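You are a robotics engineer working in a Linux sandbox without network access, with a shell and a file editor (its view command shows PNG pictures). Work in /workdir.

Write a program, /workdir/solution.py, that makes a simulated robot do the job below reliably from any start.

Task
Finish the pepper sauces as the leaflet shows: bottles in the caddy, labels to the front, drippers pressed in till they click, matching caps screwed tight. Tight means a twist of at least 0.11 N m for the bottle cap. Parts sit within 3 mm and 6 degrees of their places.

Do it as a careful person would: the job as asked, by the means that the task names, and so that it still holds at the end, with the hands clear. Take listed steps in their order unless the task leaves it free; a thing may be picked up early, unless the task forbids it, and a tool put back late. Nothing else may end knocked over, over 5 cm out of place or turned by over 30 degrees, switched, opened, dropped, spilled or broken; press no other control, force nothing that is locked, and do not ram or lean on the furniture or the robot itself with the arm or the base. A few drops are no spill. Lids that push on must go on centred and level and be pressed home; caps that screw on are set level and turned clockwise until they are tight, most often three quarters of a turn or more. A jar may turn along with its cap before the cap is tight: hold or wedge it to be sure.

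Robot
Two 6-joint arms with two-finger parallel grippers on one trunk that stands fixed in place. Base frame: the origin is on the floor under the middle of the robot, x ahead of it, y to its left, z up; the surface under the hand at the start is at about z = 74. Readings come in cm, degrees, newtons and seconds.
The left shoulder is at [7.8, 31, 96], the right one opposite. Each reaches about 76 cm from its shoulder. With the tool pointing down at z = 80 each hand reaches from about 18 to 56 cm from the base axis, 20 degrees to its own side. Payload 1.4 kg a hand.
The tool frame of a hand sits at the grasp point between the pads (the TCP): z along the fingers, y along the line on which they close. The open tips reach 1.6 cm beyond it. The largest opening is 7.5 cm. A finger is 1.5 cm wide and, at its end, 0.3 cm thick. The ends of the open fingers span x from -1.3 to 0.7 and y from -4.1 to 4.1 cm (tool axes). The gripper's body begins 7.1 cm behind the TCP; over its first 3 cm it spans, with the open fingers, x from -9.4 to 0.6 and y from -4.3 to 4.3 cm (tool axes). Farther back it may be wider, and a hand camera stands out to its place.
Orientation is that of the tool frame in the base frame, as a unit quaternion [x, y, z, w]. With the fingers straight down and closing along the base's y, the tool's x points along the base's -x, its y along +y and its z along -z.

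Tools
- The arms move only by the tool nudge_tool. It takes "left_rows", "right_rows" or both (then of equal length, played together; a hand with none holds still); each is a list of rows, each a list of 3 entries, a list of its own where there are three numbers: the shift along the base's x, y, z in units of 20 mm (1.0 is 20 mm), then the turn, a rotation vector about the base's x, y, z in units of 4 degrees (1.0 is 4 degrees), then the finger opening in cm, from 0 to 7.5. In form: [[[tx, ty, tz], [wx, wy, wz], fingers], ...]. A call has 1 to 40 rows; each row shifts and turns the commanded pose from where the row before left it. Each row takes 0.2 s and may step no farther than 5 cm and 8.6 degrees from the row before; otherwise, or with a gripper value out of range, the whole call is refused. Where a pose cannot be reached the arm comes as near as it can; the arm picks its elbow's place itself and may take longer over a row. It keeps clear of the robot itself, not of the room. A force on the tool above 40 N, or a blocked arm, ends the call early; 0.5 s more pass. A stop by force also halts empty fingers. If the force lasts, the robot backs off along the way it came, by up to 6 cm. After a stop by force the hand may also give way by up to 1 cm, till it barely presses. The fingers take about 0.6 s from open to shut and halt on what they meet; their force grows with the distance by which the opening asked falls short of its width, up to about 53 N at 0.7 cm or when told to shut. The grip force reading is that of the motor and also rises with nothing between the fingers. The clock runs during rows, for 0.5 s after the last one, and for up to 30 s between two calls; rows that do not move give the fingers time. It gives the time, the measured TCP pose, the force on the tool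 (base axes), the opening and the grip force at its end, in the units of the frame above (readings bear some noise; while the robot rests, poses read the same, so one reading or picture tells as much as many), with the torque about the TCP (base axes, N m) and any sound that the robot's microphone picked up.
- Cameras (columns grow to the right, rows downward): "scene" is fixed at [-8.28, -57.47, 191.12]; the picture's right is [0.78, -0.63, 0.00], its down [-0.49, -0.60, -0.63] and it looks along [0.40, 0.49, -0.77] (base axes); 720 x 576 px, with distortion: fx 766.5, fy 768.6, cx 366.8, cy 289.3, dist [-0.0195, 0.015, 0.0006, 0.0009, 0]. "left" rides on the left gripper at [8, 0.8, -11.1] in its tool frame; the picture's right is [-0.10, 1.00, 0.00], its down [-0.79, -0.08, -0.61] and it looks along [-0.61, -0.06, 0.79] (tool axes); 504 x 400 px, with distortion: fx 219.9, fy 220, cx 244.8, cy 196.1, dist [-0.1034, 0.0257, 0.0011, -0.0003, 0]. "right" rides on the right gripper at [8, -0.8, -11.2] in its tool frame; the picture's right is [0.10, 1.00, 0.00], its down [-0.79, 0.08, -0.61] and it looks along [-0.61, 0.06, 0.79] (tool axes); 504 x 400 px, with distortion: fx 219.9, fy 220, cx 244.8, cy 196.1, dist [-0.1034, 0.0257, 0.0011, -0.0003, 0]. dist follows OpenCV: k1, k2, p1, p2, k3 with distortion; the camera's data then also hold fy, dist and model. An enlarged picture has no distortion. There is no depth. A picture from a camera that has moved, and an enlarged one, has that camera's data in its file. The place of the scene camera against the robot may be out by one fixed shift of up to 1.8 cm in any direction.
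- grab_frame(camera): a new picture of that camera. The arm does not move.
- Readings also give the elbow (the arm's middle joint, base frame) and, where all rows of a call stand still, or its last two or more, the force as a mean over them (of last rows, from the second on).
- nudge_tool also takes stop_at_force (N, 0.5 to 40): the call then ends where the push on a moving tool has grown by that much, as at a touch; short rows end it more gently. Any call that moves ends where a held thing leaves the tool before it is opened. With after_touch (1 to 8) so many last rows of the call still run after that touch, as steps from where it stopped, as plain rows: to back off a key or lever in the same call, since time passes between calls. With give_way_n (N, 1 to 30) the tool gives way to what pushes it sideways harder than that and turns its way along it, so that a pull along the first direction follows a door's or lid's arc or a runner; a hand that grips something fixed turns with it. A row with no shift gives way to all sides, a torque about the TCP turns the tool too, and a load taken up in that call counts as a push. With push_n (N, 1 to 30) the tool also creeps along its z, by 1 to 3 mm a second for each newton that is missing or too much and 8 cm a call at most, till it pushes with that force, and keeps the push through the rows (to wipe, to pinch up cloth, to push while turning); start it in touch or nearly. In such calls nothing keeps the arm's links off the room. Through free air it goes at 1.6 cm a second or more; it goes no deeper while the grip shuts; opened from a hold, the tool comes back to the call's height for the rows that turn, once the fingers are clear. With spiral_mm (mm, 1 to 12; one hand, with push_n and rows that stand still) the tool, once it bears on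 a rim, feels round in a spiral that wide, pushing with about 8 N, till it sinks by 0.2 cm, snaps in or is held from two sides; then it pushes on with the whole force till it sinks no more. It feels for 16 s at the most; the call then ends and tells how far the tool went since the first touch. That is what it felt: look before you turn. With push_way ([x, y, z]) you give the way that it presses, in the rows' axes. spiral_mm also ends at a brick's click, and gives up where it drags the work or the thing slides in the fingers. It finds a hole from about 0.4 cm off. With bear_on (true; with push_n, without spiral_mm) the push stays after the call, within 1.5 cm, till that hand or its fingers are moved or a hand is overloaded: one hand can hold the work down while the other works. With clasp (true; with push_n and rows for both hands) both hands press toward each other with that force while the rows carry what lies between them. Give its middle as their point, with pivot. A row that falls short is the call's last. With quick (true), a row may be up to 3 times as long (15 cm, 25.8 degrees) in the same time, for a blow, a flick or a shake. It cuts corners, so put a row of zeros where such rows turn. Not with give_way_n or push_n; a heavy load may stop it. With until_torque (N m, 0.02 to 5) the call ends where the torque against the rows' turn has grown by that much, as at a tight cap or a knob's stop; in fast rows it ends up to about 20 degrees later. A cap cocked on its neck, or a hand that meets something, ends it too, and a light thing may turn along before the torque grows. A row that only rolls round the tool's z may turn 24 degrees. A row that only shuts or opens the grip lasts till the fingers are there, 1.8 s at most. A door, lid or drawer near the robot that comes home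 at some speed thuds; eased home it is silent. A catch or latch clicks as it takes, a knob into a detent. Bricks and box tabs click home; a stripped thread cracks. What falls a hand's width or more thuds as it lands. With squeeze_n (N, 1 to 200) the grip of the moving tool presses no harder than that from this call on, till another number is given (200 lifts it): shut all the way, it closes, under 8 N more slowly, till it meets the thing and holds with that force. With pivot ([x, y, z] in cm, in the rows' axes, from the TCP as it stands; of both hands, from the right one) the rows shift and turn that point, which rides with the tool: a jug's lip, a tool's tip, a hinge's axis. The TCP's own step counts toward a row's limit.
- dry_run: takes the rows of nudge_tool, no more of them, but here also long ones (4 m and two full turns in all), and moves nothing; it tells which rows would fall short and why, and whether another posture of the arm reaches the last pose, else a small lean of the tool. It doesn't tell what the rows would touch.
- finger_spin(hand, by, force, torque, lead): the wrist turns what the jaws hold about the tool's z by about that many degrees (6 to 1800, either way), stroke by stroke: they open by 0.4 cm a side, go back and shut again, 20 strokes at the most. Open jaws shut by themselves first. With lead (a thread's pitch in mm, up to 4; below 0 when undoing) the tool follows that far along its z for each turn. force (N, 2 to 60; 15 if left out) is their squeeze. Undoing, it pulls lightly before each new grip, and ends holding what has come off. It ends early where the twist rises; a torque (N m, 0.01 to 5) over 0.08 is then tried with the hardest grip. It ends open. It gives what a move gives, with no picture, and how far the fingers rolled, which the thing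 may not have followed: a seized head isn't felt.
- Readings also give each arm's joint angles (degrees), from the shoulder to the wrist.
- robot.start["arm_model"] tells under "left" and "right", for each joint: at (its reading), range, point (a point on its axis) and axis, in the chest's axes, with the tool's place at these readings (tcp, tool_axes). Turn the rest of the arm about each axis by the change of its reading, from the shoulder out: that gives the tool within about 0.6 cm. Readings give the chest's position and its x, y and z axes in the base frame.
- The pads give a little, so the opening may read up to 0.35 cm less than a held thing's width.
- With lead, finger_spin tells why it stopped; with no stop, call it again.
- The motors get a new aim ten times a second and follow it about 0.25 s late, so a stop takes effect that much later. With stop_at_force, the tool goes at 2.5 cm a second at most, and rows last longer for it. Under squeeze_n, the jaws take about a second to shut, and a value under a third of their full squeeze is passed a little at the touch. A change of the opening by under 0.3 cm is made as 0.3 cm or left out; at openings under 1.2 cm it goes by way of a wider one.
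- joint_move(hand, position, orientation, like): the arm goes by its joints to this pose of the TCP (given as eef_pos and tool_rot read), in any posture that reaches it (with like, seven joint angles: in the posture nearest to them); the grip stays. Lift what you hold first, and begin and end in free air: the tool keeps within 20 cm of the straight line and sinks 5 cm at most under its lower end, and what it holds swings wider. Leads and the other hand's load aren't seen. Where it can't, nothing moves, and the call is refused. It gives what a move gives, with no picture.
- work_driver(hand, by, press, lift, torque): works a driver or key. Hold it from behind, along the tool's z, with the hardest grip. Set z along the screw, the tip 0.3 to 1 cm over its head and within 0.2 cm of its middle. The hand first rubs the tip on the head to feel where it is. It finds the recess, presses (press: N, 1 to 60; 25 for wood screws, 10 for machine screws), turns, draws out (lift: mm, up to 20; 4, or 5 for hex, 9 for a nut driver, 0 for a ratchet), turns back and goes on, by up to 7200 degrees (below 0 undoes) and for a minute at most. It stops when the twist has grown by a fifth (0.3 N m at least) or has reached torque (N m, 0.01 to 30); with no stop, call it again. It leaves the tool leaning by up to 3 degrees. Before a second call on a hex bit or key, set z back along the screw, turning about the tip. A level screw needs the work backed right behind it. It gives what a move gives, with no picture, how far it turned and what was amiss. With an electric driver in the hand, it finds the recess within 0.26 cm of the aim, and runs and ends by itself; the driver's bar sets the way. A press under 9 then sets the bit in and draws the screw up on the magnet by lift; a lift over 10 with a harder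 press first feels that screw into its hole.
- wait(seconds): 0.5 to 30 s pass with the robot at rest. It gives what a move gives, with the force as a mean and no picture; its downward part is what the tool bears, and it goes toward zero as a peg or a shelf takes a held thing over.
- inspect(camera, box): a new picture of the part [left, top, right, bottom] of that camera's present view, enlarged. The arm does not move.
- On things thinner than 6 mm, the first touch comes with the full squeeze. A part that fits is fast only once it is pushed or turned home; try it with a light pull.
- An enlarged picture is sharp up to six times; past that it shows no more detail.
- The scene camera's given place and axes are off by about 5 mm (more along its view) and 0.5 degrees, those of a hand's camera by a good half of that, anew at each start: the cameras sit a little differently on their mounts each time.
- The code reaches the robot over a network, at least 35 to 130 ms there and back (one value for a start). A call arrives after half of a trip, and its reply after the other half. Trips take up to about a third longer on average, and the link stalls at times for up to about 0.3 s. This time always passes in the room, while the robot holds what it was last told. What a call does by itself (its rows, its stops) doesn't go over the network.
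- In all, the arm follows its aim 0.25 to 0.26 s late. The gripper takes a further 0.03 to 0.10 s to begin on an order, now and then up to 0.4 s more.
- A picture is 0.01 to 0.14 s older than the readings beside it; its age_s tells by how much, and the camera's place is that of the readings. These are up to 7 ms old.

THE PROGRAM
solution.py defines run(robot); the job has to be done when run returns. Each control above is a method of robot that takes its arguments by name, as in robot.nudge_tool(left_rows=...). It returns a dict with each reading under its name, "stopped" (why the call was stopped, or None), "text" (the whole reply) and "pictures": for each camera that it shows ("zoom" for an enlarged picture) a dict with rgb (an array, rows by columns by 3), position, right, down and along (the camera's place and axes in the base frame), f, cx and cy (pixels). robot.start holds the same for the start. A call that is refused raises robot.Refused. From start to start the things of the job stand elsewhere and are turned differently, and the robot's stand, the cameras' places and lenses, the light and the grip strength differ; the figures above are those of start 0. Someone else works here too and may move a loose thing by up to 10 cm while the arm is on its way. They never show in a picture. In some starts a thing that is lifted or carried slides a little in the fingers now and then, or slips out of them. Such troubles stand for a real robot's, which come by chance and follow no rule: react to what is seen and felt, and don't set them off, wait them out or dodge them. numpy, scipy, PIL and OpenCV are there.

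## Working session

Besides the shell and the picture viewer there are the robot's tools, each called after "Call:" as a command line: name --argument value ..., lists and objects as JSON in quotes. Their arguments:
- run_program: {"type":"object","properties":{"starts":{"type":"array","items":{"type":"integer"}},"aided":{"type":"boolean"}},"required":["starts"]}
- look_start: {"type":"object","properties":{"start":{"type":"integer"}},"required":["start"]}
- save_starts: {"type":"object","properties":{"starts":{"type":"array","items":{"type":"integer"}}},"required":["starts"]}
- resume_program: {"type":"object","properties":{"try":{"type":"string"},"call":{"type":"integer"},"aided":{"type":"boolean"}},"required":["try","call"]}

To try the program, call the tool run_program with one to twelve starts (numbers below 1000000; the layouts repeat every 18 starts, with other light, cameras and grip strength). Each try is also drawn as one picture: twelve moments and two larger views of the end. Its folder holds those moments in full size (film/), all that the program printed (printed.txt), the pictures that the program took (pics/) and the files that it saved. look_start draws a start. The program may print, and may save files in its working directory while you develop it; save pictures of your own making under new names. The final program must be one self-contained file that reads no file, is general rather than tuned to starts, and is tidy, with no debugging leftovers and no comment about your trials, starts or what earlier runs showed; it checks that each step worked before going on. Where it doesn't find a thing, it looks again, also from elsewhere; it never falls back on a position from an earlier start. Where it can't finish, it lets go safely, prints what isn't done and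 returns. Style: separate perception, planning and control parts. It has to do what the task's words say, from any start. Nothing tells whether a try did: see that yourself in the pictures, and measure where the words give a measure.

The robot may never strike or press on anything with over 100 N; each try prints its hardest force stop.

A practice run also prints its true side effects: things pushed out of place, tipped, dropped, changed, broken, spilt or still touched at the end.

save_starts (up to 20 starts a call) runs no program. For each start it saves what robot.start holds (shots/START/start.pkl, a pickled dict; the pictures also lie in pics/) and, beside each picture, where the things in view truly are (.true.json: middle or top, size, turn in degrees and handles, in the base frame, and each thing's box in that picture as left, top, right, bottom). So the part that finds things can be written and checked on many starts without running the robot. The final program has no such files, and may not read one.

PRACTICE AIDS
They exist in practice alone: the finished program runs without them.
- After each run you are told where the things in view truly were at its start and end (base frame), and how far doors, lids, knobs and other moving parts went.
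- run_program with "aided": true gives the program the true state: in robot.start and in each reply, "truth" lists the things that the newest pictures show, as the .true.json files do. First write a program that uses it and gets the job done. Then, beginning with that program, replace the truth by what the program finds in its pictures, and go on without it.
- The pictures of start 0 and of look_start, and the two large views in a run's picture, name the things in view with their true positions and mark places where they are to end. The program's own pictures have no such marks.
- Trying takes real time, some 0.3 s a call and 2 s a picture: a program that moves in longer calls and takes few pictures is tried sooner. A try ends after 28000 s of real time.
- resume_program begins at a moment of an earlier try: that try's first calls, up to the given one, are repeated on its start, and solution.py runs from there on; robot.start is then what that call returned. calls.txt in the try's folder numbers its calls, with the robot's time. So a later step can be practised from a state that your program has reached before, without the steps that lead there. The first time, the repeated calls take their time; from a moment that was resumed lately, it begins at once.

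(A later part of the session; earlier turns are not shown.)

```bash
cd /workdir/dev; cat src/d_control.py src/e_looking.py
```

```text
# ======================================================================================
# Control: moving the soft arms, and their cameras
# ======================================================================================

FRICTION = np.array([0.4, 1.0, 0.85, 0.62, 0.5, 0.52])  # degrees that an aim leads before a joint follows
SLIP = np.array([0.15, 0.25, 0.3, 0.2, 0.18, 0.2])      # how unevenly it follows then
STIFFNESS = np.array([80, 80, 80, 10, 10, 10])          # N m for each radian that a joint yields


class Arm:
    """One arm. Its readings are off by a lean and a shift that it learns from what its camera sees."""

    def __init__(self, robot, side):
        start = robot.start
        self.robot, self.side = robot, side
        chest = pose(start["chest position"], np.array(start["chest axes"]).T)
        self.kinematics = Kinematics(start["arm_model"][side], chest)
        self.joints, self.lead = self.kinematics.rest, np.zeros(6)
        self.error, self.doubt = np.zeros(6), np.diag([2.5, 2.5, 3.0, 1.0, 1.0, 0.8]) ** 2
        self.opening, self.load, self.snapped = OPEN, None, False
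        self.outward = 1 if side == "left" else -1
        self.parking = hand_pose([27, 30 * self.outward, 102], 0, 6)
        self.take(start)
        picture = start["pictures"][side]
        self.given_mount = self.mount = inv(self.kinematics.tool) @ camera_pose(picture)
        self.lens = picture["f"], np.array([picture["cx"], picture["cy"]]), np.array(picture["rgb"].shape[1::-1])
        self.wood = wood_colour(View(picture, camera_pose(picture)))
        self.calibrated = False

    # ---- readings ----

    def take(self, reply):
        side = self.side
        self.width, self.stopped = reply[side + "_grip_width"], reply["stopped"]
        self.listen(reply)
        self.read = pose(reply[side + "_eef_pos"], Rotation.from_quat(reply[side + "_tool_rot"]).as_matrix())
        rounded = np.array(reply[side + "_joint angles"])[JOINTS]
        joints = self.kinematics.inverse(self.read, rounded)
        joints = rounded if np.isnan(joints).any() else joints
        self.lead, self.joints = self.lead - (joints - self.joints), joints
        self.force = np.array(reply[side + "_force"])
        self.twist = reply[side + "_torque"][2]     # N m against a turn that is clockwise from above

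    def listen(self, reply):
        heard = [line for line in reply["text"].splitlines() if "heard" in line]
        self.snapped |= any("snap" in line or "click" in line for line in heard)

    def lean_terms(self, tool):
        """The tool's turn for each of the errors: about the arm's radius, across it, and in roll."""
        radial = about_z(self.kinematics.radial(apply(tool, [-4.5, 0, -16])))
        return np.concatenate([radial[..., :2], tool[..., :3, 2:3]], -1)

    def corrected(self, tool, sign=1):
        lean = turn(sign * self.lean_terms(tool) @ self.error[:3])
        return pose(place_of(tool) + sign * self.error[3:], lean @ tool[..., :3, :3])

    @property
    def pose(self):
        return self.corrected(self.read)

    @property
    def lean_doubt(self):
        return np.sqrt(np.diag(self.doubt)[:2].max())

    @property
    def holding(self):
        return self.load is not None and self.width > GRIPS[self.load.shape].width - 0.7

    def solve(self, target, slack=0.002):
        return self.kinematics.inverse(self.corrected(target, -1), slack=slack)

    def balls(self, joints):
        """The tool's pose, and balls (x, y, z, radius) that cover the camera, the wrist and the forearm."""
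        tool, _, points = self.kinematics.forward(joints)
        tool = self.corrected(tool)
        forearm = np.moveaxis(np.linspace(points[..., 2, :], points[..., 3, :], 5), 0, -2)
        middles = np.concatenate([apply(tool, [[8.7, 0, -12], [3, 0, -12], [-4.4, 0, -12]]), points[..., 4:5, :], forearm], -2)
        radii = np.broadcast_to([3.2, 2, 5, 5.3, 5, 5, 5, 5, 5], middles.shape[:-1])
        return tool, np.concatenate([middles, radii[..., None]], -1)

    def learn(self, fit, place, doubt):
        """Refine the errors from a thing that truly stands upright at `place`, give or take `doubt` sideways.
        Gives its pose anew."""
        in_hand = inv(self.pose) @ fit.frame
        terms, lever = self.lean_terms(self.read), place_of(fit.frame - self.pose)
        rows = np.block([[terms[:2], np.zeros((2, 3))], [np.radians(np.cross(terms.T, lever)).T, np.eye(3)]])
        seen = np.r_[np.degrees(np.cross(fit.frame[:3, 2], UP))[:2], place - place_of(fit.frame)]
        noise = np.diag((np.r_[0.4, 0.4, doubt, doubt, 0.15] + 2 * fit.spread[[3, 4, 0, 1, 2]]) ** 2)
        self.doubt = self.doubt + np.diag([0.3, 0.3, 0.05, 0.15, 0.15, 0.12]) ** 2
        gain = self.doubt @ rows.T @ inv(rows @ self.doubt @ rows.T + noise)
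        self.error, self.doubt = self.error + gain @ seen, self.doubt - gain @ rows @ self.doubt
        return self.pose @ in_hand

    # ---- pictures ----

    def view(self, points=None, border=1.0):
        """A picture enlarged round the points, with the hand's own parts marked as blind."""
        f, centre, size = self.lens
        low, high = np.zeros(2), size * [1.0, 0.8]
        if points is not None:
            local = apply(inv(self.pose @ self.mount), points)
            depth = np.maximum(local[:, 2:], 3.0)
            pixels, pad = f * local[:, :2] / depth + centre, f * border / depth
            half = np.maximum(((pixels + pad).max(0) - (pixels - pad).min(0)) / 2, 30)
            middle = ((pixels + pad).max(0) + (pixels - pad).min(0)) / 2
            half = np.minimum(half, size / 2)
            middle = np.clip(middle, half, size - half)
            low, high = middle - half, middle + half
        reply = self.robot.inspect(camera=self.side, box=np.r_[low, high].tolist())
        picture = reply["pictures"]["zoom"]
        self.listen(reply)
        view = View(picture, self.pose @ self.mount, self.wood)
        grow = 2 * int(view.f * (0.004 if self.calibrated else 0.025) + 2) + 1
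        view.blind = cv2.dilate(view.silhouette(hand_shape(round(self.width, 1)), self.pose), np.ones((grow, grow), np.uint8))
        return view

    def calibrate(self):
        """Find where the camera truly sits on the hand, from the tips of the open fingers."""
        in_hand = [[0.52, sign * (self.width / 2 + 0.13), FINGERTIP] for sign in (-1, 1)]
        view = self.view(apply(self.pose, in_hand), 1.5)
        tips = apply(self.pose, in_hand)
        rays = fingertip_rays(view, tips)
        if rays is not None:
            across = [np.eye(3) - np.outer(ray, ray) / (ray @ ray) for ray in rays]
            eye = np.linalg.solve(sum(across), sum(a @ tip for a, tip in zip(across, tips)))
            miss = norm(across[0] @ (eye - tips[0]))
            place = apply(inv(self.pose), eye)
            if miss < 0.08 and norm(place - self.given_mount[:3, 3]) < 1.2:
                self.mount, self.calibrated = pose(place, self.mount[:3, :3]), True
        return self.calibrated

    # ---- moves ----

    def send(self, aims, sense=None, still=3, **options):
        """Lead the joints through the aims, one row each. `sense` tells which way the joints then
        run through free air: what they lag beyond their friction is sag, and is made up for from then on."""
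        start = self.joints
        poses = self.kinematics.forward(np.array([start + self.lead, *aims]))[0]
        rows = []
        for a, b in zip(poses, poses[1:]):
            shift, spin = b[:3, 3] - a[:3, 3], turn_of(b @ inv(a))
            parts = int(max(norm(shift) / 4.9, norm(spin) / 8.5)) + 1
            rows += [[(shift / parts / 2).tolist(), (spin / parts / 4).tolist(), self.opening]] * parts
        rows += [[[0, 0, 0], [0, 0, 0], self.opening]] * still
        if aims:
            self.lead = aims[-1] - start
        for first in range(0, len(rows), 40):
            self.take(self.robot.nudge_tool(**{self.side + "_rows": rows[first:first + 40]}, **options))
            if self.stopped:
                self.lead = np.zeros(6)
                if "stop_at_force" not in options or "left the tool" in self.stopped:
                    raise Trouble(f"the {self.side} arm was stopped: {self.stopped}")
                return False
        if sense is not None:
            moved = (sense != 0) & (np.abs(self.joints - start) > 0.3)
            self.lead = np.clip(self.lead + 0.6 * moved * (sense * FRICTION - self.lead), -1.7 * FRICTION, 1.7 * FRICTION)
        return True

    def follow(self, path, free=True, **options):
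        """Go through joint positions, each aim leading by the friction that its joint has to overcome."""
        aims, last, sense, run = [], self.joints, np.clip(self.lead / FRICTION, -0.6, 0.6), np.zeros(6)
        for joints in path:
            step = np.where(np.abs(joints - last) > SLIP, joints - last, 0)
            run = np.where(step * run < 0, step, run + step)
            sense, last = np.where(step != 0, np.sign(step), sense), last + step
            aims.append(last + sense * FRICTION)
        aims[-1] = aims[-1] + (path[-1] - last) * (run != 0)
        return self.send(aims, np.sign(run) * (np.abs(run) > 0.8) if free else None, **options)

    def run(self, tools, **options):
        path = self.solve(tools, 0.8)
        if np.isnan(path).any():
            raise Trouble(f"a pose is out of the {self.side} arm's reach")
        return self.follow(path, **options)

    def within_reach(self, tools):
        """Joints for the poses along a way, as far as the arm can follow it."""
        path = self.solve(tools, 0.5)
        return path[~np.isnan(path.cumsum(0)[:, 0])]

    def lift(self, height):
        self.follow([self.joints, *self.within_reach(self.kinematics.straight(self.pose, shifted(self.pose, height * UP), 1.0))])

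    def line(self, target, step=2.5, **options):
        """Go straight to a pose, with gentle ends."""
        return self.run(self.kinematics.straight(self.pose, target, step), **options)

    def miss(self, target, point):
        """How far a point riding on the tool, and the tool's turn, are from their target."""
        return np.r_[apply(target, point) - apply(self.pose, point), turn_of(target @ inv(self.pose))]

    def jacobian(self, point):
        jacobian = self.kinematics.forward(self.joints)[1]
        jacobian[:3] += np.radians(np.cross(jacobian[3:].T, self.pose[:3, :3] @ point)).T
        return jacobian

    def jog(self, step, free=True, **options):
        """Move some joints a little; the others are eased, so that no jolt shakes them loose."""
        sense = np.sign(step)
        urge = np.maximum(FRICTION + np.abs(step), np.minimum(self.lead * sense, 1.7 * FRICTION) + np.maximum(np.abs(step), 0.2))
        aim = self.joints + np.where(step == 0, np.clip(self.lead, -0.3 * FRICTION, 0.3 * FRICTION), sense * urge)
        count = int(np.abs(step).max() / 0.6) + 1
        first = aim - step * (1 - 1 / count)
        aims = [first + (aim - first) * k / max(count - 1, 1) for k in range(count)]
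        return self.send(aims, sense if free else None, **options)

    def trim(self, target, point, weights, free):
        """One fine step, by as few joints as will do, for each of them sticks and slips."""
        jacobian, wanted = weights @ self.jacobian(point), weights @ self.miss(target, point)
        choices = []
        for used in itertools.product((False, True), repeat=6):
            step, used = np.zeros(6), np.array(used)
            step[used] = np.linalg.lstsq(jacobian[:, used], wanted, rcond=None)[0]
            if used.any():
                choices.append((norm(jacobian @ step - wanted) ** 2 + norm(jacobian * SLIP * used) ** 2, step))
        step = min(choices, key=lambda choice: choice[0])[1]
        self.jog(step * 5 / max(np.abs(step).max(), 5), free)

    def settle(self, target, point=(0, 0, 0), across=0.08, height=0.25, tries=8, free=True, way=-UP):
        """Trim till the readings put the point within `height` of its level, and within `across` of the line that
        runs through its target along `way`. Tells whether they do."""
        weights = np.diag([1, 1, across / height, 0.045, 0.045, 0.045])
        weights[:2, 2] = way[:2]
        for left in range(tries, -1, -1):
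            miss = self.miss(target, point)
            if norm((weights @ miss)[:2]) < across and abs(miss[2]) < height and norm(miss[3:]) < 2.0:
                return True
            if left == 0 or norm(miss[:3]) > 3 or norm(miss[3:]) > 12:
                break
            self.trim(target, point, weights, free)
        return False

    def reach(self, target, point=(0, 0, 0), **tolerances):
        """Go slowly to a pose that is near, and settle there."""
        miss = self.miss(target, point)
        if (norm(miss[:3]) > 0.6 or norm(miss[3:]) > 4) and not self.line(target, 1.0, stop_at_force=25):
            raise Trouble(f"the {self.side} hand has met something")
        return self.settle(target, point, **tolerances)

    def arc(self, point):
        """Where a point riding on the tool goes for each cm that the shoulder alone lowers it."""
        way = self.jacobian(point)[:3, SHOULDER]
        return way / -way[2]

    def dip(self, depth, point):
        """The step of the shoulder that lowers a point. With the other joints at rest, its path is a sure one."""
        return np.eye(6)[SHOULDER] * -depth / self.jacobian(point)[2, SHOULDER]

    def sink(self, depth, point):
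        """Lower gently by the shoulder, till that depth is made good or something holds the tool up."""
        goal = self.pose[2, 3] - depth
        self.jog(self.dip(min(depth, 0.6), point), free=False)
        for _ in range(9):
            before = self.pose[2, 3]
            if before > goal + 0.1:
                self.send([self.joints + self.lead + self.dip(min(0.55, before - goal + 0.1), point)])
            if self.pose[2, 3] <= goal + 0.1 or (before - self.pose[2, 3] < 0.15 and self.force[2] > 6.5) or self.force[2] > 12:
                break

    def give(self, force, point):
        """How far the joints yield while a point riding on the tool exerts a force."""
        return np.degrees(np.degrees(force @ self.jacobian(point)[:3]) / 100 / STIFFNESS)

    def press(self, point):
        """Press straight down, harder and harder, till something clicks. Each joint is led by just what it yields,
        so that the hand neither tips nor strays."""
        start = self.joints
        for force in range(6, 31, 3):
            if not self.snapped and self.force[2] < 32:
                self.send([start + self.give(-force * UP, point)], still=2)
        return self.snapped

    def push(self, tools):
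        """Push something light along with the fingertips, a step at a time. Each aim makes up for what the joints
        yielded before, so that the tips keep their height."""
        way = place_of(tools[1] - tools[0])
        lead = self.give(5 * way / norm(way) + UP, FINGERTIP * UP)
        for joints in self.within_reach(tools):
            if not self.send([joints + lead], still=2, stop_at_force=20) or norm(self.force) > 20:
                raise Trouble(f"the {self.side} hand cannot push any farther")
            lead += 0.6 * (joints - self.joints)

    def sweep(self, tools, idle=None, limit=np.inf):
        """Turn the hand through poses a few at a time, and one by one while it meets resistance, till the twist is
        `limit` beyond the idle readings. Gives the poses at which it halted, and the twists there."""
        steps, twists = [0], [0.0]
        while steps[-1] < len(tools) - 1 and twists[-1] < limit:
            step = min(steps[-1] + (1 if twists[-1] > limit / 3 else 3), len(tools) - 1)
            self.run(tools[steps[-1] + 1:step + 1], free=False)
            steps.append(step)
            twists.append(self.twist - (0 if idle is None else idle[step]))
        return steps[1:], twists[1:]

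    def relax(self):
        """Take the aim back to where the arm is, so that it does not lunge when the fingers let go."""
        self.send([self.joints])

    def grip(self, opening, squeeze=None):
        self.opening = float(opening)
        self.send([], still=4, **({} if squeeze is None else {"squeeze_n": squeeze}))
        return self.width


STANDS = (((27, 30, 102), 0, 6), ((30, 14, 102), 0, 18), ((30, 30, 102), 0, 28), ((36, 20, 104), -25, 25),
          ((26, 8, 102), 30, 15), ((32, 32, 104), 20, 20))      # for the left hand: place, heading and tilt


class Crew:
    """Both arms with their cameras. One arm works at a time, while the other is parked."""

    def __init__(self, robot):
        self.arms = [Arm(robot, "left"), Arm(robot, "right")]
        self.scene = Scene()
        self.space = Space(self.scene, self.arms)
        self.planner = Planner(self.scene, self.space, self.arms)

    # ---- getting about ----

    def park(self, arm):
        if norm(place_of(arm.pose - arm.parking)) > 3:
            self.travel(arm, arm.parking)

    def travel(self, arm, target):
        path = self.space.way(arm, target)
        if path is None:
            raise Trouble(f"the {arm.side} arm has no clear way")
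        arm.follow(path)

    def move(self, arm, target):
        self.park(self.arms[arm is self.arms[0]])
        self.travel(arm, target)

    # ---- measuring ----

    def measure(self, arm, thing, reaches, guess=None, yaws=(-20, 0, 20)):
        """Fit a loose thing round where it is believed to be, reaching farther while the fit is poor.
        Tells whether it is there."""
        scene, guess, found = self.scene, thing.pose if guess is None else guess, []
        for rider in scene.things:
            if rider.seated and rider.base is thing:
                rider.local = rider.seat

        def examine(frame, reach):
            view = arm.view(apply(frame, thing.shape.corners), reach + 1)
            if thing.astray and reach > 2:
                return scene.identify(view, thing, frame, reach, arm.lean_doubt), view
            return scene.examine(view, thing, frame, reach, yaws if thing.shape.period and reach > 2 else (0,), arm.lean_doubt), view

        expected = thing.shape
        for reach in reaches:
            thing.shape = expected
            fit, view = examine(guess, reach)
            if reach > 2 and fit.score > 0.45 and not (reach < 5 and fit.sure):
                fit, view = examine(fit.frame, 0.6)
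            found.append((fit, view, thing.shape))
            if fit.sure:
                break
        fit, view, thing.shape = max(found, key=lambda one: one[0].merit() - 0.01 * apart(one[0].frame, guess))
        if not scene.bears_out(view, thing, fit, not thing.known or apart(fit.frame, guess) > 5, np.sqrt(arm.doubt[5, 5])):
            thing.shape = expected
            return False
        stayed = thing.known and not thing.astray and apart(fit.frame, thing.pose) < 3.5
        if thing.shape.kind is BOTTLE and not (stayed and abs(wrap(yaw_of(fit.frame) - yaw_of(thing.pose))) < 25):
            thing.faces[:] = 0
        place = place_of(thing.shape.resting(place_of(thing.pose if stayed else fit.frame)))
        thing.put(levelled(arm.learn(fit, place, thing.doubt if stayed else 99), thing.shape.middle))
        thing.doubt, thing.sought = 0.3 + 0.03 * norm(place - arm.pose[:3, 3]) + np.sqrt(arm.doubt[3, 3]), 0
        view.frame = arm.pose @ arm.mount
        if thing.shape in (BOTTLE, CADDY):
            scene.read_faces(view, thing)
        return True

    def close_up(self, arm, thing, view=None):
        """Refine the pose of a thing that is held, or close before the hand. Tells whether it is there."""
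        view = view or arm.view(apply(thing.pose, thing.shape.corners), 1)
        fit = self.scene.track_held(view, thing, arm.pose) if thing.carrier is arm else self.scene.track_standing(view, thing)
        if fit.share < 0.45 or (thing.seated and apart(fit.frame, thing.carrier.pose @ thing.seat) > (1.6 if fit.share > 0.8 else 0.9)):
            return False
        thing.put(fit.frame, thing.carrier)
        return True

    # ---- searching ----

    def scan(self, arm, before=None):
        """Look for the missing things in a wide view from where the hand is."""
        view = arm.view()
        for thing in self.scene.missing():
            view.frame = arm.pose @ arm.mount
            period = thing.shape.period
            for seed in seeds(view, thing, [other for other in self.scene.things if other.known]):
                if before is not None:
                    seed = seed @ spun(yaw_of(before) - period / 2)
                if self.measure(arm, thing, [5 if period < 180 else 8], seed, range(0, period, 15)):
                    break

    def search(self, before=None):
        """Look from one stand after another till nothing is missing."""
        scene = self.scene
        for stands in (STANDS[:3], STANDS[3:]):
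            for arm in self.arms:
                for place, heading, tilt in stands:
                    if scene.missing():
                        self.move(arm, hand_pose(np.multiply(place, [1, arm.outward, 1]), heading * arm.outward, tilt))
                        self.calibrate(arm)
                        self.scan(arm, before)
        missing = scene.missing()
        for thing in missing:
            thing.sought += 1
        if missing:
            raise Trouble("not found: " + ", ".join(thing.name for thing in missing))
        self.space.fence()

    def calibrate(self, arm):
        if not arm.calibrated and arm.width > 7:
            arm.calibrate()

    def look(self, arm, thing, radius=0.6):
        """Measure a loose thing. If it is not where it was, the step has to start over."""
        before = thing.pose
        if not self.measure(arm, thing, [reach for reach in (0.6, 3, 11) if reach >= radius]):
            raise Moved(thing)
        if apart(before, thing.pose) > 4.5:
            self.space.fence()
            raise Trouble(f"the {thing.name} has been moved")

    def find_again(self, thing):
        before, faces = thing.pose, thing.faces.copy()
        thing.forget()
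        self.scan(min(self.arms, key=lambda arm: apart(arm.pose, before)), before)
        self.search(before)
        if thing is self.scene.caddy:
            thing.faces = faces

    def visit(self, thing, faces=False, tried=()):
        """Look at a thing from a good point of view; gives the arm that did."""
        views = [(*self.planner.vantage(arm, thing, faces, tried), arm) for arm in self.arms]
        cost, tool, arm = min(views, key=lambda view: view[0] + apart(view[2].pose, thing.pose) / 20)
        if not np.isfinite(cost):
            raise Trouble(f"no view of the {thing.name}")
        if arm.load is None:
            arm.opening = OPEN
        self.move(arm, tool)
        self.calibrate(arm)
        self.look(arm, thing.base, 3)
        return arm

    def read_front(self, thing):
        """Look at a bottle or at the caddy from further sides, to make out which is its front. Tells whether that is clear."""
        tried = []
        while thing.front is None and len(tried) < 4:
            arm = self.visit(thing, True, tried)
            tried.append(place_of(arm.pose @ arm.mount))
        if thing.front is None and (thing.faces.max() < -0.5 or thing.faces.max() > 0.5):
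            thing.faces[:] = 0
        return thing.front is not None

    def survey(self):
        """Find all the parts and the table's near edge."""
        scene = self.scene
        for arm in self.arms:
            self.travel(arm, arm.parking)
        for arm in self.arms:
            self.calibrate(arm)
        self.search()
        for thing in (*scene.bottles.values(), scene.rest, *scene.caps.values(), scene.caddy):
            arm = self.visit(thing)
        nearest = min(apply(thing.pose, thing.shape.foot)[:, 0].min() for thing in scene.loose())
        self.move(arm, hand_pose([30, 10 * arm.outward, 102], 0, 10))
        scene.near_edge = table_edge(arm.view(), nearest - 1)
        self.space.taken = self.space.occupied()
        self.space.fence()
        if not self.read_front(scene.caddy):
            raise Trouble("the front of the caddy cannot be made out")
```

```bash
cd /workdir/dev; cat src/f_job.py
```

```text
# ======================================================================================
# The job: handling the parts, step by step
# ======================================================================================

TIGHT = 0.2         # N m beyond what the arm's own friction reads: nearly twice what the task asks for
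COCKED, RUN_IN = 200, 630       # a cap that resists before the first of these turns is cocked; by the second it is due to


class Job(Crew):

    def __init__(self, robot):
        super().__init__(robot)
        self.refused = robot.Refused
        self.home = self.bench = None       # where the caddy stood at first, and where it is worked on

    # ---- taking and leaving ----

    def approach(self, arm, thing, grip, grasp):
        """Bring the open fingers round a thing, looking on the way, and shut them."""
        arm.opening, faced = grip.opening, thing.shape is BOTTLE and thing.front is not None
        self.planner.failed.append(thing.pose @ grasp)
        self.move(arm, thing.pose @ grasp @ pose([0, 0, -grip.stops[0]]))
        self.look(arm, thing.base, 3)
        if np.isinf(self.planner.approach_cost(arm, thing, grip, thing.pose @ grasp)):
            raise Trouble(f"the {thing.name} stands elsewhere than planned for")
        for back in grip.stops[1:]:
            arm.reach(thing.pose @ grasp @ pose([0, 0, -back]), across=0.12, height=0.2 if back < 1 else 0.4, free=back > 0)
            if thing.shape.radius > 4 or back > 2:
                self.look(arm, thing.base)
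            if thing.shape.radius < 4 and back < 3 and not self.close_up(arm, thing):
                raise Moved(thing.base)
        arm.reach(thing.pose @ grasp, across=0.12, height=0.18, tries=4, free=thing.shape.kind is not DRIPPER)
        if norm(arm.miss(thing.pose @ grasp, np.zeros(3))[:3]) > 0.9:
            raise Trouble(f"the {arm.side} hand does not get to the {thing.name}")
        if faced and thing.front is None:
            raise Trouble(f"the {thing.name} has been turned")
        if abs(arm.grip(0, grip.squeeze) - grip.width) > 0.4:
            raise Trouble(f"the fingers missed the {thing.name}")
        self.planner.failed.pop()

    def pick(self, arm, thing, grasp):
        """Lift a thing. A bottle that slides down till the fingers barely hold its body is set back."""
        self.approach(arm, thing, GRIPS[thing.shape], grasp)
        stand, depth = thing.pose, (arm.pose - thing.pose)[2, 3]
        thing.put(stand, arm)
        arm.load, arm.snapped = thing, False
        arm.line(shifted(arm.pose, 2 * UP), 0.5)
        self.feel_load(arm)
        if thing.shape is BOTTLE and (arm.pose - thing.pose)[2, 3] > depth + 1.0:
            self.land(arm, BOTTLE, stand, 0, 0.5)
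            raise Trouble(f"the {thing.name} slid in the fingers")

    def feel_load(self, arm, view=None):
        """Make sure that the load is still held, and see how it lies in the hand."""
        if not arm.holding:
            raise Trouble(f"the {arm.load.name} slipped out")
        if not self.close_up(arm, arm.load, view):
            raise Trouble(f"the {arm.load.name} has shifted in the hand")

    def let_go(self, arm, opening, back):
        arm.relax()
        arm.grip(opening)
        arm.load = None
        self.withdraw(arm, back)

    def withdraw(self, arm, back):
        """Draw back along the fingers, swinging them forward if the arm cannot rise so far."""
        for swing in (0, 8, 16, 24):
            target = arm.pose @ pose(rotation=turn([0, -swing, 0])) @ pose([0, 0, -back])
            if arm.kinematics.margin(arm.solve(target)) > 0:
                break
        arm.line(target, 1.5)

    def land(self, arm, lie, frame, short, height):
        """Lower the load from a height to its pose on the table, by feel, and leave it."""
        thing, grip = arm.load, GRIPS[arm.load.shape]
        tool = frame @ landing(thing, lie, short)
        arm.reach(shifted(tool, height * UP), across=0.3)
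        arm.line(shifted(tool, -0.8 * UP), 0.3, free=False, stop_at_force=10)
        arm.relax()
        thing.put(lie.resting(place_of(arm.pose @ inv(tool) @ frame), yaw_of(arm.pose @ inv(tool) @ frame)))
        thing.shape, thing.astray = lie, bool(thing.shape.lean or lie.lean or short or height > 1)
        self.let_go(arm, grip.opening, grip.stops[0])

    def put_down(self, arm, holder=None, seat=None):
        """Set the load down on the table, with a view to its seat if that is given."""
        thing = arm.load
        lie, frame, short = self.planner.stopover(arm, holder, seat)
        self.move(arm, shifted(frame, 3.5 * UP) @ landing(thing, lie, short))
        if not arm.holding:
            raise Trouble(f"the {thing.name} slipped out")
        self.land(arm, lie, frame, short, 1 if self.close_up(arm, thing) else 3.5)

    def empty_hands(self, keep=None):
        for arm in self.arms:
            if arm.load not in (None, keep):
                self.put_down(arm)

    def fetch(self, thing, holder, seat):
        """Get a thing into a hand that can set it in its seat, which is a function of the labels read.
        Gives the arm and the seat, turned to suit it."""
        self.empty_hands(keep=thing)
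        self.bring_caddy_near()
        for stopovers in range(6):
            if thing.carrier not in self.arms:
                if thing.astray:
                    self.visit(thing)
                    thing.astray = False
                if thing.shape is BOTTLE:
                    self.read_front(thing)
                choice = self.planner.grasp(thing, holder, seat(), 3 * stopovers)
                if choice is None:
                    self.space.widen()
                    raise Trouble(f"the {thing.name} cannot be grasped")
                self.pick(choice[1], thing, choice[2])
            arm = thing.carrier
            chosen = self.planner.seating(arm, holder, seat(), 2 + 3 * stopovers)
            if chosen is not None:
                return arm, chosen
            self.put_down(arm, holder, seat())
        raise Trouble(f"the {thing.name} cannot be brought to its place")

    # ---- the caddy ----

    def slide(self, target):
        """Slide the empty caddy over the table to a pose; tells whether there is a grip for that."""
        caddy, choice = self.scene.caddy, self.planner.slide_grip(target)
        if choice is None:
            return False
        arm, grip, grasp = choice
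        self.approach(arm, caddy, grip, grasp)
        self.home = caddy.pose if self.home is None else self.home
        held = inv(arm.pose) @ caddy.pose
        target = shifted(target, (caddy.pose - target)[2, 3] * UP)
        length = 6 * misfit(target, caddy.pose)
        path = arm.within_reach(glide(caddy.pose, target, np.arange(0.7, length + 1, 0.7) / length) @ inv(held))
        with self.escorting(arm, held):
            arm.follow([arm.joints, *path], free=False)
        self.let_go(arm, grip.opening, grip.stops[0])
        self.look(arm, caddy, 3)
        return True

    @contextlib.contextmanager
    def escorting(self, arm, held):
        """However the moves within end, the caddy has gone along, lying at `held` from the hand."""
        try:
            yield
        finally:
            frame = arm.pose @ held
            self.scene.caddy.put(upright(place_of(frame), yaw_of(frame), self.scene.caddy.pose[2, 3]))

    def bring_caddy_near(self):
        caddy = self.scene.caddy
        if not self.scene.riders(caddy) and (self.bench is None or misfit(self.bench, caddy.pose) > 0.6):
            self.empty_hands()
            for spot in itertools.islice(self.planner.caddy_spots(), 40):
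                if misfit(spot, caddy.pose) < 0.2 or self.slide(spot):
                    break
            self.bench = caddy.pose

    def put_caddy_back(self):
        caddy = self.scene.caddy
        for _ in range(5):
            left, cargo = misfit(self.home, caddy.pose), [thing for thing in self.scene.things if thing.base is caddy]
            choice = left > 0.75 and (self.planner.way_back(caddy.pose, self.home, 0.55, cargo)
                                      or self.planner.way_back(caddy.pose, self.home, left - 0.2, cargo))
            if not choice:
                break
            arm, arm.opening, tool, motion = choice
            self.move(arm, caddy.pose @ tool @ STANDOFF)
            self.look(arm, caddy, 3)
            arm.reach(caddy.pose @ inv(motion[1]) @ tool, across=0.4, height=0.3)
            with self.escorting(arm, inv(tool)):
                arm.push(caddy.pose @ motion @ tool)
            arm.relax()
            arm.line(arm.pose @ STANDOFF, 1.5)
            self.look(arm, caddy, 3)
        if misfit(self.home, caddy.pose) > 0.9:
            raise Trouble("the caddy is not back in its place")

    # ---- the three steps of the leaflet ----

    def see_seat(self, arm, holder):
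        """Measure the held thing and what is to take it; a bottle's neck in the same picture."""
        thing = arm.load
        if holder is self.scene.caddy:
            self.feel_load(arm)
            self.look(arm, holder)
        else:
            view = arm.view(np.vstack([apply(holder.pose, NECK.corners), apply(thing.pose, thing.shape.corners)]), 0.5)
            self.feel_load(arm, view)
            if not self.close_up(arm, holder, view):
                raise Moved(self.scene.caddy)

    def hover(self, arm, holder, entry, height, across):
        """Bring the held thing to where the shoulder alone will lower it to `entry`, a pose on the holder.
        Tells whether a picture then bears that out."""
        thing = arm.load

        def aim():
            point = apply(thing.local, thing.shape.bottom)
            return shifted(holder.pose @ entry, -arm.arc(point) * height) @ inv(thing.local), point

        way = arm.arc(aim()[1])
        arm.reach(*aim(), across=across, height=0.3, tries=10, way=way)
        self.see_seat(arm, holder)
        miss = arm.miss(*aim())
        return norm(miss[:2] + way[:2] * miss[2]) < 0.12

    @staticmethod
    def has_entered(thing, holder, seat):
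        return (thing.pose - holder.pose @ seat)[2, 3] < ENTRY[thing.shape] - 0.35 and apart(thing.pose, holder.pose @ seat) < 0.8

    def insert(self, arm, holder, seat, depth=np.inf):
        """Lower the held thing toward its seat, by at most `depth` from where it begins to go in.
        A camera is least sure of distance, so if the thing catches it is tried nearer and farther."""
        thing = arm.load
        entry, heights = shifted(seat, ENTRY[thing.shape] * UP), HOVERS[thing.shape]
        self.move(arm, shifted(holder.pose @ entry, heights[0] * UP) @ inv(thing.local))
        self.look(arm, self.scene.caddy, 3)
        self.hover(arm, holder, entry, heights[1], 0.25)
        self.hover(arm, holder, entry, heights[2], 0.12)
        ahead = about_z(heading_of(arm.pose) - yaw_of(holder.pose))[:, 0]
        for nudge in (0, 0, -0.15, 0.15):
            any(self.hover(arm, holder, shifted(entry, nudge * ahead), heights[3], 0.07) for _ in range(3))
            point = apply(thing.local, thing.shape.bottom)
            arm.sink((thing.pose - holder.pose @ entry)[2, 3] + min(depth, ENTRY[thing.shape]), point)
            arm.relax()
            self.see_seat(arm, holder)
            if self.has_entered(thing, holder, seat) or (arm.snapped and thing.shape is DRIPPER):
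                return
            arm.jog(arm.dip(-0.6, point))
        raise Trouble(f"the {thing.name} does not go into its place")

    @staticmethod
    def press_home(arm):
        """Press the held dripper in till it clicks. The fingertips may meet the bottle's rim first, so they then take it higher up."""
        dripper, grip = arm.load, GRIPS[DRIPPER]
        if arm.press(place_of(dripper.local)):
            return
        arm.relax()
        frame = dripper.pose
        arm.grip(grip.width + 0.9)
        arm.jog(arm.dip(min(place_of(dripper.local)[2] - 2.25, 0) - 0.05, place_of(dripper.local)))
        arm.grip(0)
        dripper.put(frame, arm)
        if not (arm.holding and arm.press(place_of(dripper.local))):
            raise Trouble("the dripper did not click")

    def check_seated(self, thing, arm):
        """Make sure by sight, if need be from elsewhere, that a part sits where it belongs."""
        tried = []
        for _ in range(3):
            if arm is None or tried:
                arm = self.visit(thing, tried=tried)
            view = arm.view(apply(thing.pose, thing.shape.corners), 2.5)
            tried.append(view.eye)
            if thing.shape is not BOTTLE:
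                self.close_up(arm, thing.carrier, view)
            if self.close_up(arm, thing, view) and abs((thing.local - thing.seat)[2, 3]) < 0.9:
                return
        raise Trouble(f"the {thing.name} does not sit in its place")

    def set_bottle(self, colour):
        caddy, bottle, arm = self.scene.caddy, self.scene.bottles[colour], None
        if bottle.carrier is not caddy:
            arm, seat = self.fetch(bottle, caddy, lambda: self.scene.pocket(colour))
            self.insert(arm, caddy, seat, 1.1)
            arm.line(shifted(caddy.pose @ seat, -1.2 * UP) @ inv(bottle.local), 0.4, free=False, stop_at_force=10)
            if (bottle.pose - caddy.pose @ seat)[2, 3] > 0.9:
                raise Trouble(f"the {bottle.name} sticks in its pocket")
            bottle.sit(caddy, seat)
            self.let_go(arm, 5.4, 8)
            self.look(arm, caddy)
        self.check_seated(bottle, arm)

    def set_dripper(self, colour):
        scene, bottle, seat, arm = self.scene, self.scene.bottles[colour], pose(BOTTLE_TOP * UP), None
        begun = scene.riders(bottle) + [thing for thing in scene.drippers if thing.carrier in self.arms]
        spare = [thing for thing in scene.drippers if thing.known and thing.carrier in (scene.rest, None)]
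        if not begun + spare:
            raise Trouble("no dripper is left")
        dripper = begun[0] if begun else min(spare, key=lambda thing: (self.planner.grasp(thing, bottle, seat) or [np.inf])[0])
        if dripper.carrier is not bottle:
            arm, seat = self.fetch(dripper, bottle, lambda: seat)
            try:
                self.insert(arm, bottle, seat)
                self.press_home(arm)
            finally:
                if arm.snapped:     # pulling at it now would lift the bottle
                    dripper.sit(bottle, seat)
                    self.let_go(arm, GRIPS[DRIPPER].opening, 4)
        self.check_seated(dripper, arm)

    def set_cap(self, colour):
        bottle, cap = self.scene.bottles[colour], self.scene.caps[colour]
        if cap.carrier is not bottle:
            arm, seat = self.fetch(cap, bottle, lambda: pose(CAP_LOOSE * UP))
            try:
                self.insert(arm, bottle, seat)
            finally:
                if self.has_entered(cap, bottle, seat):    # its thread may have caught
                    cap.sit(bottle, seat)
                    self.let_go(arm, GRIPS[CAP].opening, 4)
        self.check_seated(cap, self.tighten(cap))

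    def tighten(self, cap):
        """Turn a cap clockwise, stroke by stroke, till it resists. Gives the arm that did."""
        choice, grip = self.planner.stroke(cap), GRIPS[CAP]
        if choice is None:
            raise Trouble(f"the {cap.name} is out of reach for turning")
        arm, tilt, headings = choice
        first, middle, last = headings[[0, len(headings) // 2, -1]]

        def at(heading, swing=0, back=0):
            return hand_pose(apply(cap.pose, grip.point), heading, tilt + swing) @ pose([0, 0, -back])

        def centre(*where):
            arm.reach(at(*where), across=0.15)
            if not self.close_up(arm, cap):
                raise Moved(self.scene.caddy)
            return cap.pose

        arm.opening = grip.opening
        self.move(arm, at(middle, 15, 6))
        self.look(arm, self.scene.caddy, 3)
        centre(middle, 15, 3.5)
        centre(middle)
        start = centre(first)
        idle = np.interp(np.arange(len(headings)), *arm.sweep(at(headings)))
        end, resisted = centre(last), 0
        for stroke in range(1300 // int(first - last)):
            cap.put(start, cap.carrier)     # the readings' error turns with the wrist, so the cap seems to move along a stroke
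            start = centre(first)
            drift = place_of(end - start) if stroke == 0 else drift
            arm.reach(at(first), across=0.1)
            if abs(arm.grip(0, grip.squeeze) - grip.width) > 0.4:
                raise Trouble(f"the fingers missed the {cap.name}")
            steps, twists = arm.sweep(shifted(at(headings), np.linspace(-0.7 * UP, drift - 0.7 * UP, len(headings))), idle, TIGHT)
            cap.turned += first - headings[steps[-1]]
            arm.relax()
            arm.grip(grip.opening)
            resisted = resisted + 1 if twists[-1] >= TIGHT else 0
            if resisted > (cap.turned < RUN_IN):
                break
        arm.line(at(middle))
        self.withdraw(arm, 4)
        if not resisted or cap.turned < COCKED:
            raise Trouble(f"the {cap.name} " + ("sits cocked" if resisted else "does not get tight"))
        cap.sit(cap.carrier, pose(CAP_TIGHT * UP))
        return arm

    # ---- seeing it through ----

    def back_off(self, arm):
        """Get a hand, with what it still holds, clear of the things round it."""
        arm.relax()
        if arm.load is not None and not arm.holding:
            arm.load.forget()
            arm.load = None
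        if arm.load is None and arm.opening == 0:
            arm.grip(min(max(arm.width + 1.6, 4), OPEN))
        if arm.load is not None and arm.load.shape is BOTTLE:     # it may be in a pocket
            arm.lift(max(TABLE + CADDY_TOP + GRIPS[BOTTLE].point[2] + 1.5 - arm.pose[2, 3], 0))
        for _ in range(3):
            if self.space.clearance(arm, arm.joints[None], arm.width, arm.load)[0] > 1.2 and arm.pose[2, 3] > TABLE + 5:
                break
            if arm.load is None:
                self.withdraw(arm, 3.5)
            else:
                arm.lift(2.5)

    def recover(self, trouble):
        """Get the hands clear after a step that failed, and forget where a thing was that has got away."""
        for arm in self.arms:
            self.back_off(arm)
        if isinstance(trouble, Moved):
            self.find_again(trouble.thing)

    def attempt(self, *steps):
        """Do some steps, and start them over if one fails. Tells whether they are done."""
        for _ in range(6):
            try:
                for step in steps:
                    step()
                return True
            except (Trouble, self.refused) as trouble:
                print("Starting over:", trouble)
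                with contextlib.suppress(Trouble, self.refused):
                    self.recover(trouble)
        return False

    def finish(self):
        self.empty_hands()
        for arm in self.arms:
            self.park(arm)

    def assemble(self):
        """Go through the leaflet's steps, each for all three sauces. Gives what is not done."""
        stages = {"set the {} bottle in the caddy": self.set_bottle, "press a dripper into the {} bottle": self.set_dripper,
                  "screw the {} cap tight": self.set_cap}
        undone = [text.format(colour) for text in stages for colour in COLOURS]
        if self.attempt(self.survey):
            for text, step in stages.items():
                parts = self.scene.caps if step == self.set_cap else self.scene.bottles
                colours = sorted(COLOURS, key=lambda colour: self.planner.remoteness(parts[colour]) if parts[colour].known else 0)
                for colour in colours * 2:
                    if text.format(colour) in undone and self.attempt(self.search, functools.partial(step, colour)):
                        undone.remove(text.format(colour))
                if any(text.format(colour) in undone for colour in COLOURS):
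                    break
        return undone

    def do(self):
        """Gives the steps that are not done."""
        undone = self.assemble()
        self.attempt(self.empty_hands)
        if self.home is not None and not self.attempt(self.search, self.put_caddy_back):
            undone.append("put the caddy back")
        if not self.attempt(self.finish):
            undone.append("take the hands clear")
        return undone


def run(robot):
    undone = Job(robot).do()
    print("Not done: " + "; ".join(undone) if undone else "The pepper sauces are finished.")
```

```bash
cd /workdir/dev; cat trace.py exp_inject.py; ls ../runs | tail -15; ls ../runs/040*149* | head -30; cat pl.sh; cat ed.py
```

```text
# ---- development tracing (not part of the final program) ----
import time as _time; _t0=_time.time()
import pickle as _pk, collections as _co, traceback as _tb, builtins as _bi
from PIL import Image as _Im
np.set_printoptions(precision=2,suppress=True,linewidth=200)
_log=open('log.txt','w'); _S=dict(n=0,calls=0,clock=0,job=None,text='',truth={},force=None); _ring=_co.deque(maxlen=10)
def LOG(*a): _bi.print('[%d %.0f]'%(_S['calls'],_time.time()-_t0),*a,file=_log,flush=True)
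_said=set()
def print(*a):
    LOG('PRINT',*a); t=' '.join(str(x) for x in a)[:110]
    if t not in _said and len(_said)<5: _said.add(t); _bi.print(t)
def _draw(view,shape,frame,others,name):
    im=view.rgb.copy()
    im[cv2.morphologyEx(view.blind,cv2.MORPH_GRADIENT,np.ones((2,2),np.uint8))>0]=(90,90,255)
    for p in view.project(apply(frame,visible_edges(view,shape,frame,others)[0])): cv2.circle(im,(int(round(p[0])),int(round(p[1]))),0,(0,255,255),-1)
    cv2.putText(im,name,(4,14),0,0.5,(255,255,255),1); return im
def _nm(s):
    return [k for k,v in globals().items() if v is s and k.isupper()] or ['LIES[%s][%d]'%(_nm(s.kind)[0],LIES[s.kind].index(s))]
def _dump():
    while _ring:
        n,view,shape,guess,fit,others,wood,vf=_ring.popleft(); view.frame=vf
        nm=_nm(shape)
        _Im.fromarray(_draw(view,shape,fit.frame,others,'%d sh%.2f'%(n,fit.share))).save('v%04d.jpg'%n,quality=90)
        _pk.dump(dict(rgb=cv2.imencode('.png',view.rgb)[1],f=view.f,centre=view.centre,frame=view.frame,blind=cv2.imencode('.png',view.blind)[1],wood=wood,T=fit.frame,guess=guess,shape=nm,others=[(_nm(s),f) for s,f in others]),open('k%04d.pkl'%n,'wb'))
_last={}
_fe=fit_edges
def fit_edges(view,shape,guess,slack,others=(),*a,**k):
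    f=_fe(view,shape,guess,slack,others,*a,**k); _last.update(view=view,shape=shape,guess=guess,fit=f,others=others); return f
def _note(arm,view,shape,guess,fit,others):
    _S['n']+=1; _ring.append((_S['n'],view,shape,guess,fit,others,arm.wood if arm else None,view.frame))
    if ALL: _dump()
ALL=False
_ex=Scene.examine
def _examine(self,view,thing,guess,*a):
    f=_ex(self,view,thing,guess,*a); arm=min(_S['job'].arms,key=lambda a:norm(place_of(a.pose@a.mount)-view.eye))
    _note(arm,view,thing.shape,guess,f,self.around(thing,f.frame))
    LOG('  v%d examine'%_S['n'],arm.side[0],thing.name+(' L%d'%thing.shape.lean if thing.shape.lean else ''),'r%.1f sc %.2f sh %.2f n %d'%(a[0],f.score,f.share,f.count),'at',place_of(f.frame),'moved',place_of(f.frame-guess),'yaw %.1f tilt %.1f'%(yaw_of(f.frame),tilt_of(f.frame)),'err',arm.error.round(1))
    return f
Scene.examine=_examine
_cu=Crew.close_up
for _n in ('track_held','track_standing'):
    def _mk(f):
        def g(*a): r=f(*a); _last['fit']=r; return r
        return g
    setattr(Scene,_n,_mk(getattr(Scene,_n)))
def _close(self,arm,thing,*a,**k):
    g=thing.pose; ok=_cu(self,arm,thing,*a,**k); f=_last['fit']; _note(arm,_last['view'],_last['shape'],g,f,_last['others'])
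    held=thing.carrier is arm
    LOG('  v%d close'%_S['n'],thing.name,'held' if held else '',ok,'sh %.2f n %d'%(f.share,f.count),'moved',place_of(f.frame-g),'turn',turn_of(f.frame@inv(g)).round(1),'tilt %.1f'%tilt_of(f.frame),'local',place_of(thing.local))
    return ok
Crew.close_up=_close
_tk=Arm.take
def _take(self,reply):
    _tk(self,reply); _S['clock']=reply['clock']; _S['force']=np.array(reply[self.side+'_force'])
    ex=[l[:140] for l in reply['text'].split('\n') if 'heard' in l]
    if reply['stopped'] or ex: LOG('    reply',(reply['stopped'] or '')[:70],ex,'force',_S['force'],'width',self.width)
Arm.take=_take
def _wrap(cls,name,show=lambda self,r,*a,**k:'',before=False):
    f=getattr(cls,name)
    def g(self,*a,**k):
        if before: LOG(name,*[getattr(x,'name',getattr(x,'side',x if isinstance(x,str) else '')) for x in a])
        r=f(self,*a,**k); s=show(self,r,*a,**k)
        if s: LOG('   ',name,s)
        return r
    setattr(cls,name,g)
def _hp(T): return '%s h%.0f t%.0f'%(place_of(T).round(1),wrap(heading_of(T)),tilt_of(T))
for _n in 'survey put_caddy_back set_bottle set_dripper set_cap tighten pick put_down slide read_front visit find_again insert check_seated finish'.split(): _wrap(Job,_n,before=True)
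_wrap(Crew,'travel',lambda s,r,arm,T:arm.side[0]+' '+_hp(T)+' miss %s'%arm.miss(T,np.zeros(3))[:3])
_wrap(Arm,'settle',lambda s,r,T,point=(0,0,0),**k:'' if r else 'missed %s'%s.miss(T,np.array(point,float)))
_wrap(Arm,'grip',lambda s,r,*a:'%s -> %.2f at %s'%(a,r,_hp(s.pose)))
_wrap(Arm,'sweep',lambda s,r,T,*a,**k:'%d %s miss %s F %s'%(r[0][-1],' '.join('%.0f'%(100*t) for t in r[1]),s.miss(T[r[0][-1]],np.zeros(3)),_S['force']))
_wrap(Job,'tighten',lambda s,r,c:'TURNED %.0f'%c.turned)
_wrap(Planner,'way_back',lambda s,r,A,T,tol,ig:tol!=0.45 and 'from %s %.0f goal %s %.0f '%(place_of(s.scene.caddy.pose),yaw_of(s.scene.caddy.pose),place_of(T),yaw_of(T))+(r and '%s %s by %s %.0f'%(r[0].side,_hp(s.scene.caddy.pose@r[2]),place_of(r[3][-1]),yaw_of(r[3][-1])) or 'none'))
_sk=Arm.sink
def _sink(s,d,p):
    z=s.pose[2,3]; c=_S['calls']; _sk(s,d,p); LOG('    SINK %s want %.2f got %.2f calls %d F %s'%(s.load.name,d,z-s.pose[2,3],_S['calls']-c,s.force))
Arm.sink=_sink
_pr=Arm.press
def _press(s,p):
    T=s.pose; c=_S['calls']; r=_pr(s,p); LOG('    PRESS',r,'calls',_S['calls']-c,'F',s.force,'moved',-s.miss(T,p),'t%.0f'%tilt_of(T)); return r
Arm.press=_press
_wrap(Arm,'push',lambda s,r,T:'miss %s F %s'%(s.miss(T[-1],FINGERTIP*UP),s.force))
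_hv=Job.hover
def _hover(s,arm,holder,entry,h,a):
    c=_S['calls']; r=_hv(s,arm,holder,entry,h,a); th=arm.load; d=apply(th.pose,th.shape.bottom)-apply(holder.pose@entry,th.shape.bottom); w=arm.arc(apply(th.local,th.shape.bottom))
    LOG('    HOVER %s h%.2f %s calls %d at entry %s z %.2f tilt %.1f'%(th.name,h,r,_S['calls']-c,((d+w*d[2])@about_z(heading_of(arm.pose)))[:2],d[2],tilt_of(th.pose))); return r
Job.hover=_hover
_he=Job.has_entered
def _ent(th,holder,entry):
    r=_he(th,holder,entry); LOG('    ENTERED',th.name,r,place_of(th.pose-holder.pose@entry),'tilt %.1f'%tilt_of(th.pose))
    if not r: _dump()
    return r
Job.has_entered=staticmethod(_ent)
_wrap(Arm,'calibrate',lambda s,r:'%s %s %s'%(s.side,r,place_of(s.mount-s.given_mount)))
_wrap(Scene,'read_faces',lambda s,r,v,t:str(t.faces))
_wrap(Job,'survey',lambda s,r:'edge %.1f'%s.scene.near_edge)
_wrap(Planner,'grasp',lambda s,r,t,*a:r and '%.1f %s %s'%(r[0],r[1].side,_hp(t.pose@r[2])))
_wrap(Planner,'stopover',lambda s,r,*a:'L%d %s %.0f short %.0f'%(r[0].lean,place_of(r[1]),yaw_of(r[1]),r[2]))
_wrap(Scene,'identify',lambda s,r,v,t,*a:'%s L%d sh %.2f sc %.2f'%(t.name,t.shape.lean,r.share,r.score))
_wrap(Planner,'stroke',lambda s,r,t:r and '%s t%.0f %.0f %.0f'%(r[0].side,r[1],r[2][0],r[2][-1]))
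_wrap(Planner,'slide_grip',lambda s,r,T:'to %s %.0f strain %.1f '%(place_of(T),yaw_of(T),s.strain(T))+(r and '%s %s'%(r[0].side,_hp(s.scene.caddy.pose@r[2])) or 'none'))
_rec=Job.recover
def _recover(self,t): LOG('RECOVER',t,''.join(_tb.format_list(_tb.extract_tb(t.__traceback__)[1:])).count('\n') and [f.name+':%d'%f.lineno for f in _tb.extract_tb(t.__traceback__) if f.name!='g']); _dump(); return _rec(self,t)
Job.recover=_recover
_ji=Job.__init__
def _init(self,robot):
    _S['job']=self
    class P:
        start=robot.start; Refused=robot.Refused
        def __getattr__(_,n):
            def call(**k):
                _S['calls']+=1; return getattr(robot,n)(**k)
            return call
    _ji(self,P())
Job.__init__=_init
_run=run
def run(robot):
    try: _run(robot)
    except Exception:
        LOG(_tb.format_exc()); _dump(); raise
    finally: _bi.print('wall %.0f cpu %.0f fits %d'%(_time.time()-_t0,_time.process_time(),_S['n']))

# ---- experiment: let one part fall while it is carried ----
_INJ={}
_tr0=Crew.travel
def _travel(self,arm,target):
    if 'kind' not in _INJ:
        r=np.random.default_rng(int(abs(self.arms[0].robot.start['left_eef_pos'][0])*100)+int(abs(self.arms[0].robot.start['right_eef_pos'][1])*1e4))
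        _INJ.update(kind=[DRIPPER,CAP,BOTTLE][r.integers(3)],skip=int(r.integers(3)),share=r.uniform(0.1,0.7),seen=[])
    th=arm.load
    if th is not None and th.shape is _INJ['kind'] and not _INJ.get('done') and th not in _INJ['seen']:
        _INJ['seen'].append(th)
        if len(_INJ['seen'])>_INJ['skip']:
            _INJ['done']=True; path=self.space.way(arm,target)
            if path is not None:
                arm.follow(path[:max(int(len(path)*_INJ['share']),1)])
                print('INJECT',th.name,'at',place_of(th.pose).round(0)); arm.grip(min(arm.width+1.5,7)); arm.grip(0)
                raise Trouble('left the tool')
    return _tr0(self,arm,target)
Crew.travel=_travel
037_start143
038_start141
039_start141
040_start144
040_start145
040_start146
040_start147
040_start148
040_start149
040_start150
040_start151
040_start152
040_start153
040_start154
040_start155
calls.txt
film
film.png
k0028.pkl
k0029.pkl
k0030.pkl
k0031.pkl
k0032.pkl
k0033.pkl
k0034.pkl
k0035.pkl
k0036.pkl
k0037.pkl
k0069.pkl
k0070.pkl
k0071.pkl
k0072.pkl
k0073.pkl
k0074.pkl
k0075.pkl
k0076.pkl
k0077.pkl
k0078.pkl
k0169.pkl
k0170.pkl
k0171.pkl
k0172.pkl
k0173.pkl
k0174.pkl
k0175.pkl
#!/bin/bash
cd /workdir/dev; A=("$@"); H=$(( (${#A[@]}+1)/2 ))
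(OMP_NUM_THREADS=1 python3 plan.py ${A[@]:0:$H} > /tmp/p0.txt 2>&1 & OMP_NUM_THREADS=1 python3 plan.py ${A[@]:$H} > /tmp/p1.txt 2>&1; wait); cat /tmp/p0.txt /tmp/p1.txt
def sub(path,old,new,count=1):
    p='/workdir/dev/'+(path if '/' in path or path.endswith('.py') else 'src/'+path+'.py'); s=open(p).read()
    assert old in s,('missing',path,old[:60]); open(p,'w').write(s.replace(old,new) if count==0 else s.replace(old,new,count))
def between(path,a,b,new):
    p='/workdir/dev/'+(path if path.endswith('.py') else 'src/'+path+'.py'); s=open(p).read()
    i=s.index(a); j=s.index(b,i+1) if b else len(s); open(p,'w').write(s[:i]+new+s[j:])
```

```bash
cd /workdir; for d in runs/03[5-9]* runs/040*; do echo "$d: $(grep -i 'calib' $d/printed.txt | tr '\n' '|' | cut -c1-330)"; done
```

```text
runs/035_start127: 
runs/036_start10: 
runs/036_start13: 
runs/036_start15: 
runs/036_start24: 
runs/036_start27: 
runs/036_start4: 
runs/037_start132: 
runs/037_start133: 
runs/037_start134: 
runs/037_start135: 
runs/037_start136: 
runs/037_start137: 
runs/037_start138: 
runs/037_start139: 
runs/037_start140: 
runs/037_start141: 
runs/037_start142: 
runs/037_start143: 
runs/038_start141: 
runs/039_start141: 
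runs/040_start144: 
runs/040_start145: 
runs/040_start146: 
runs/040_start147: 
runs/040_start148: 
runs/040_start149: 
runs/040_start150: 
runs/040_start151: 
runs/040_start152: 
runs/040_start153: 
runs/040_start154: 
runs/040_start155: 
```

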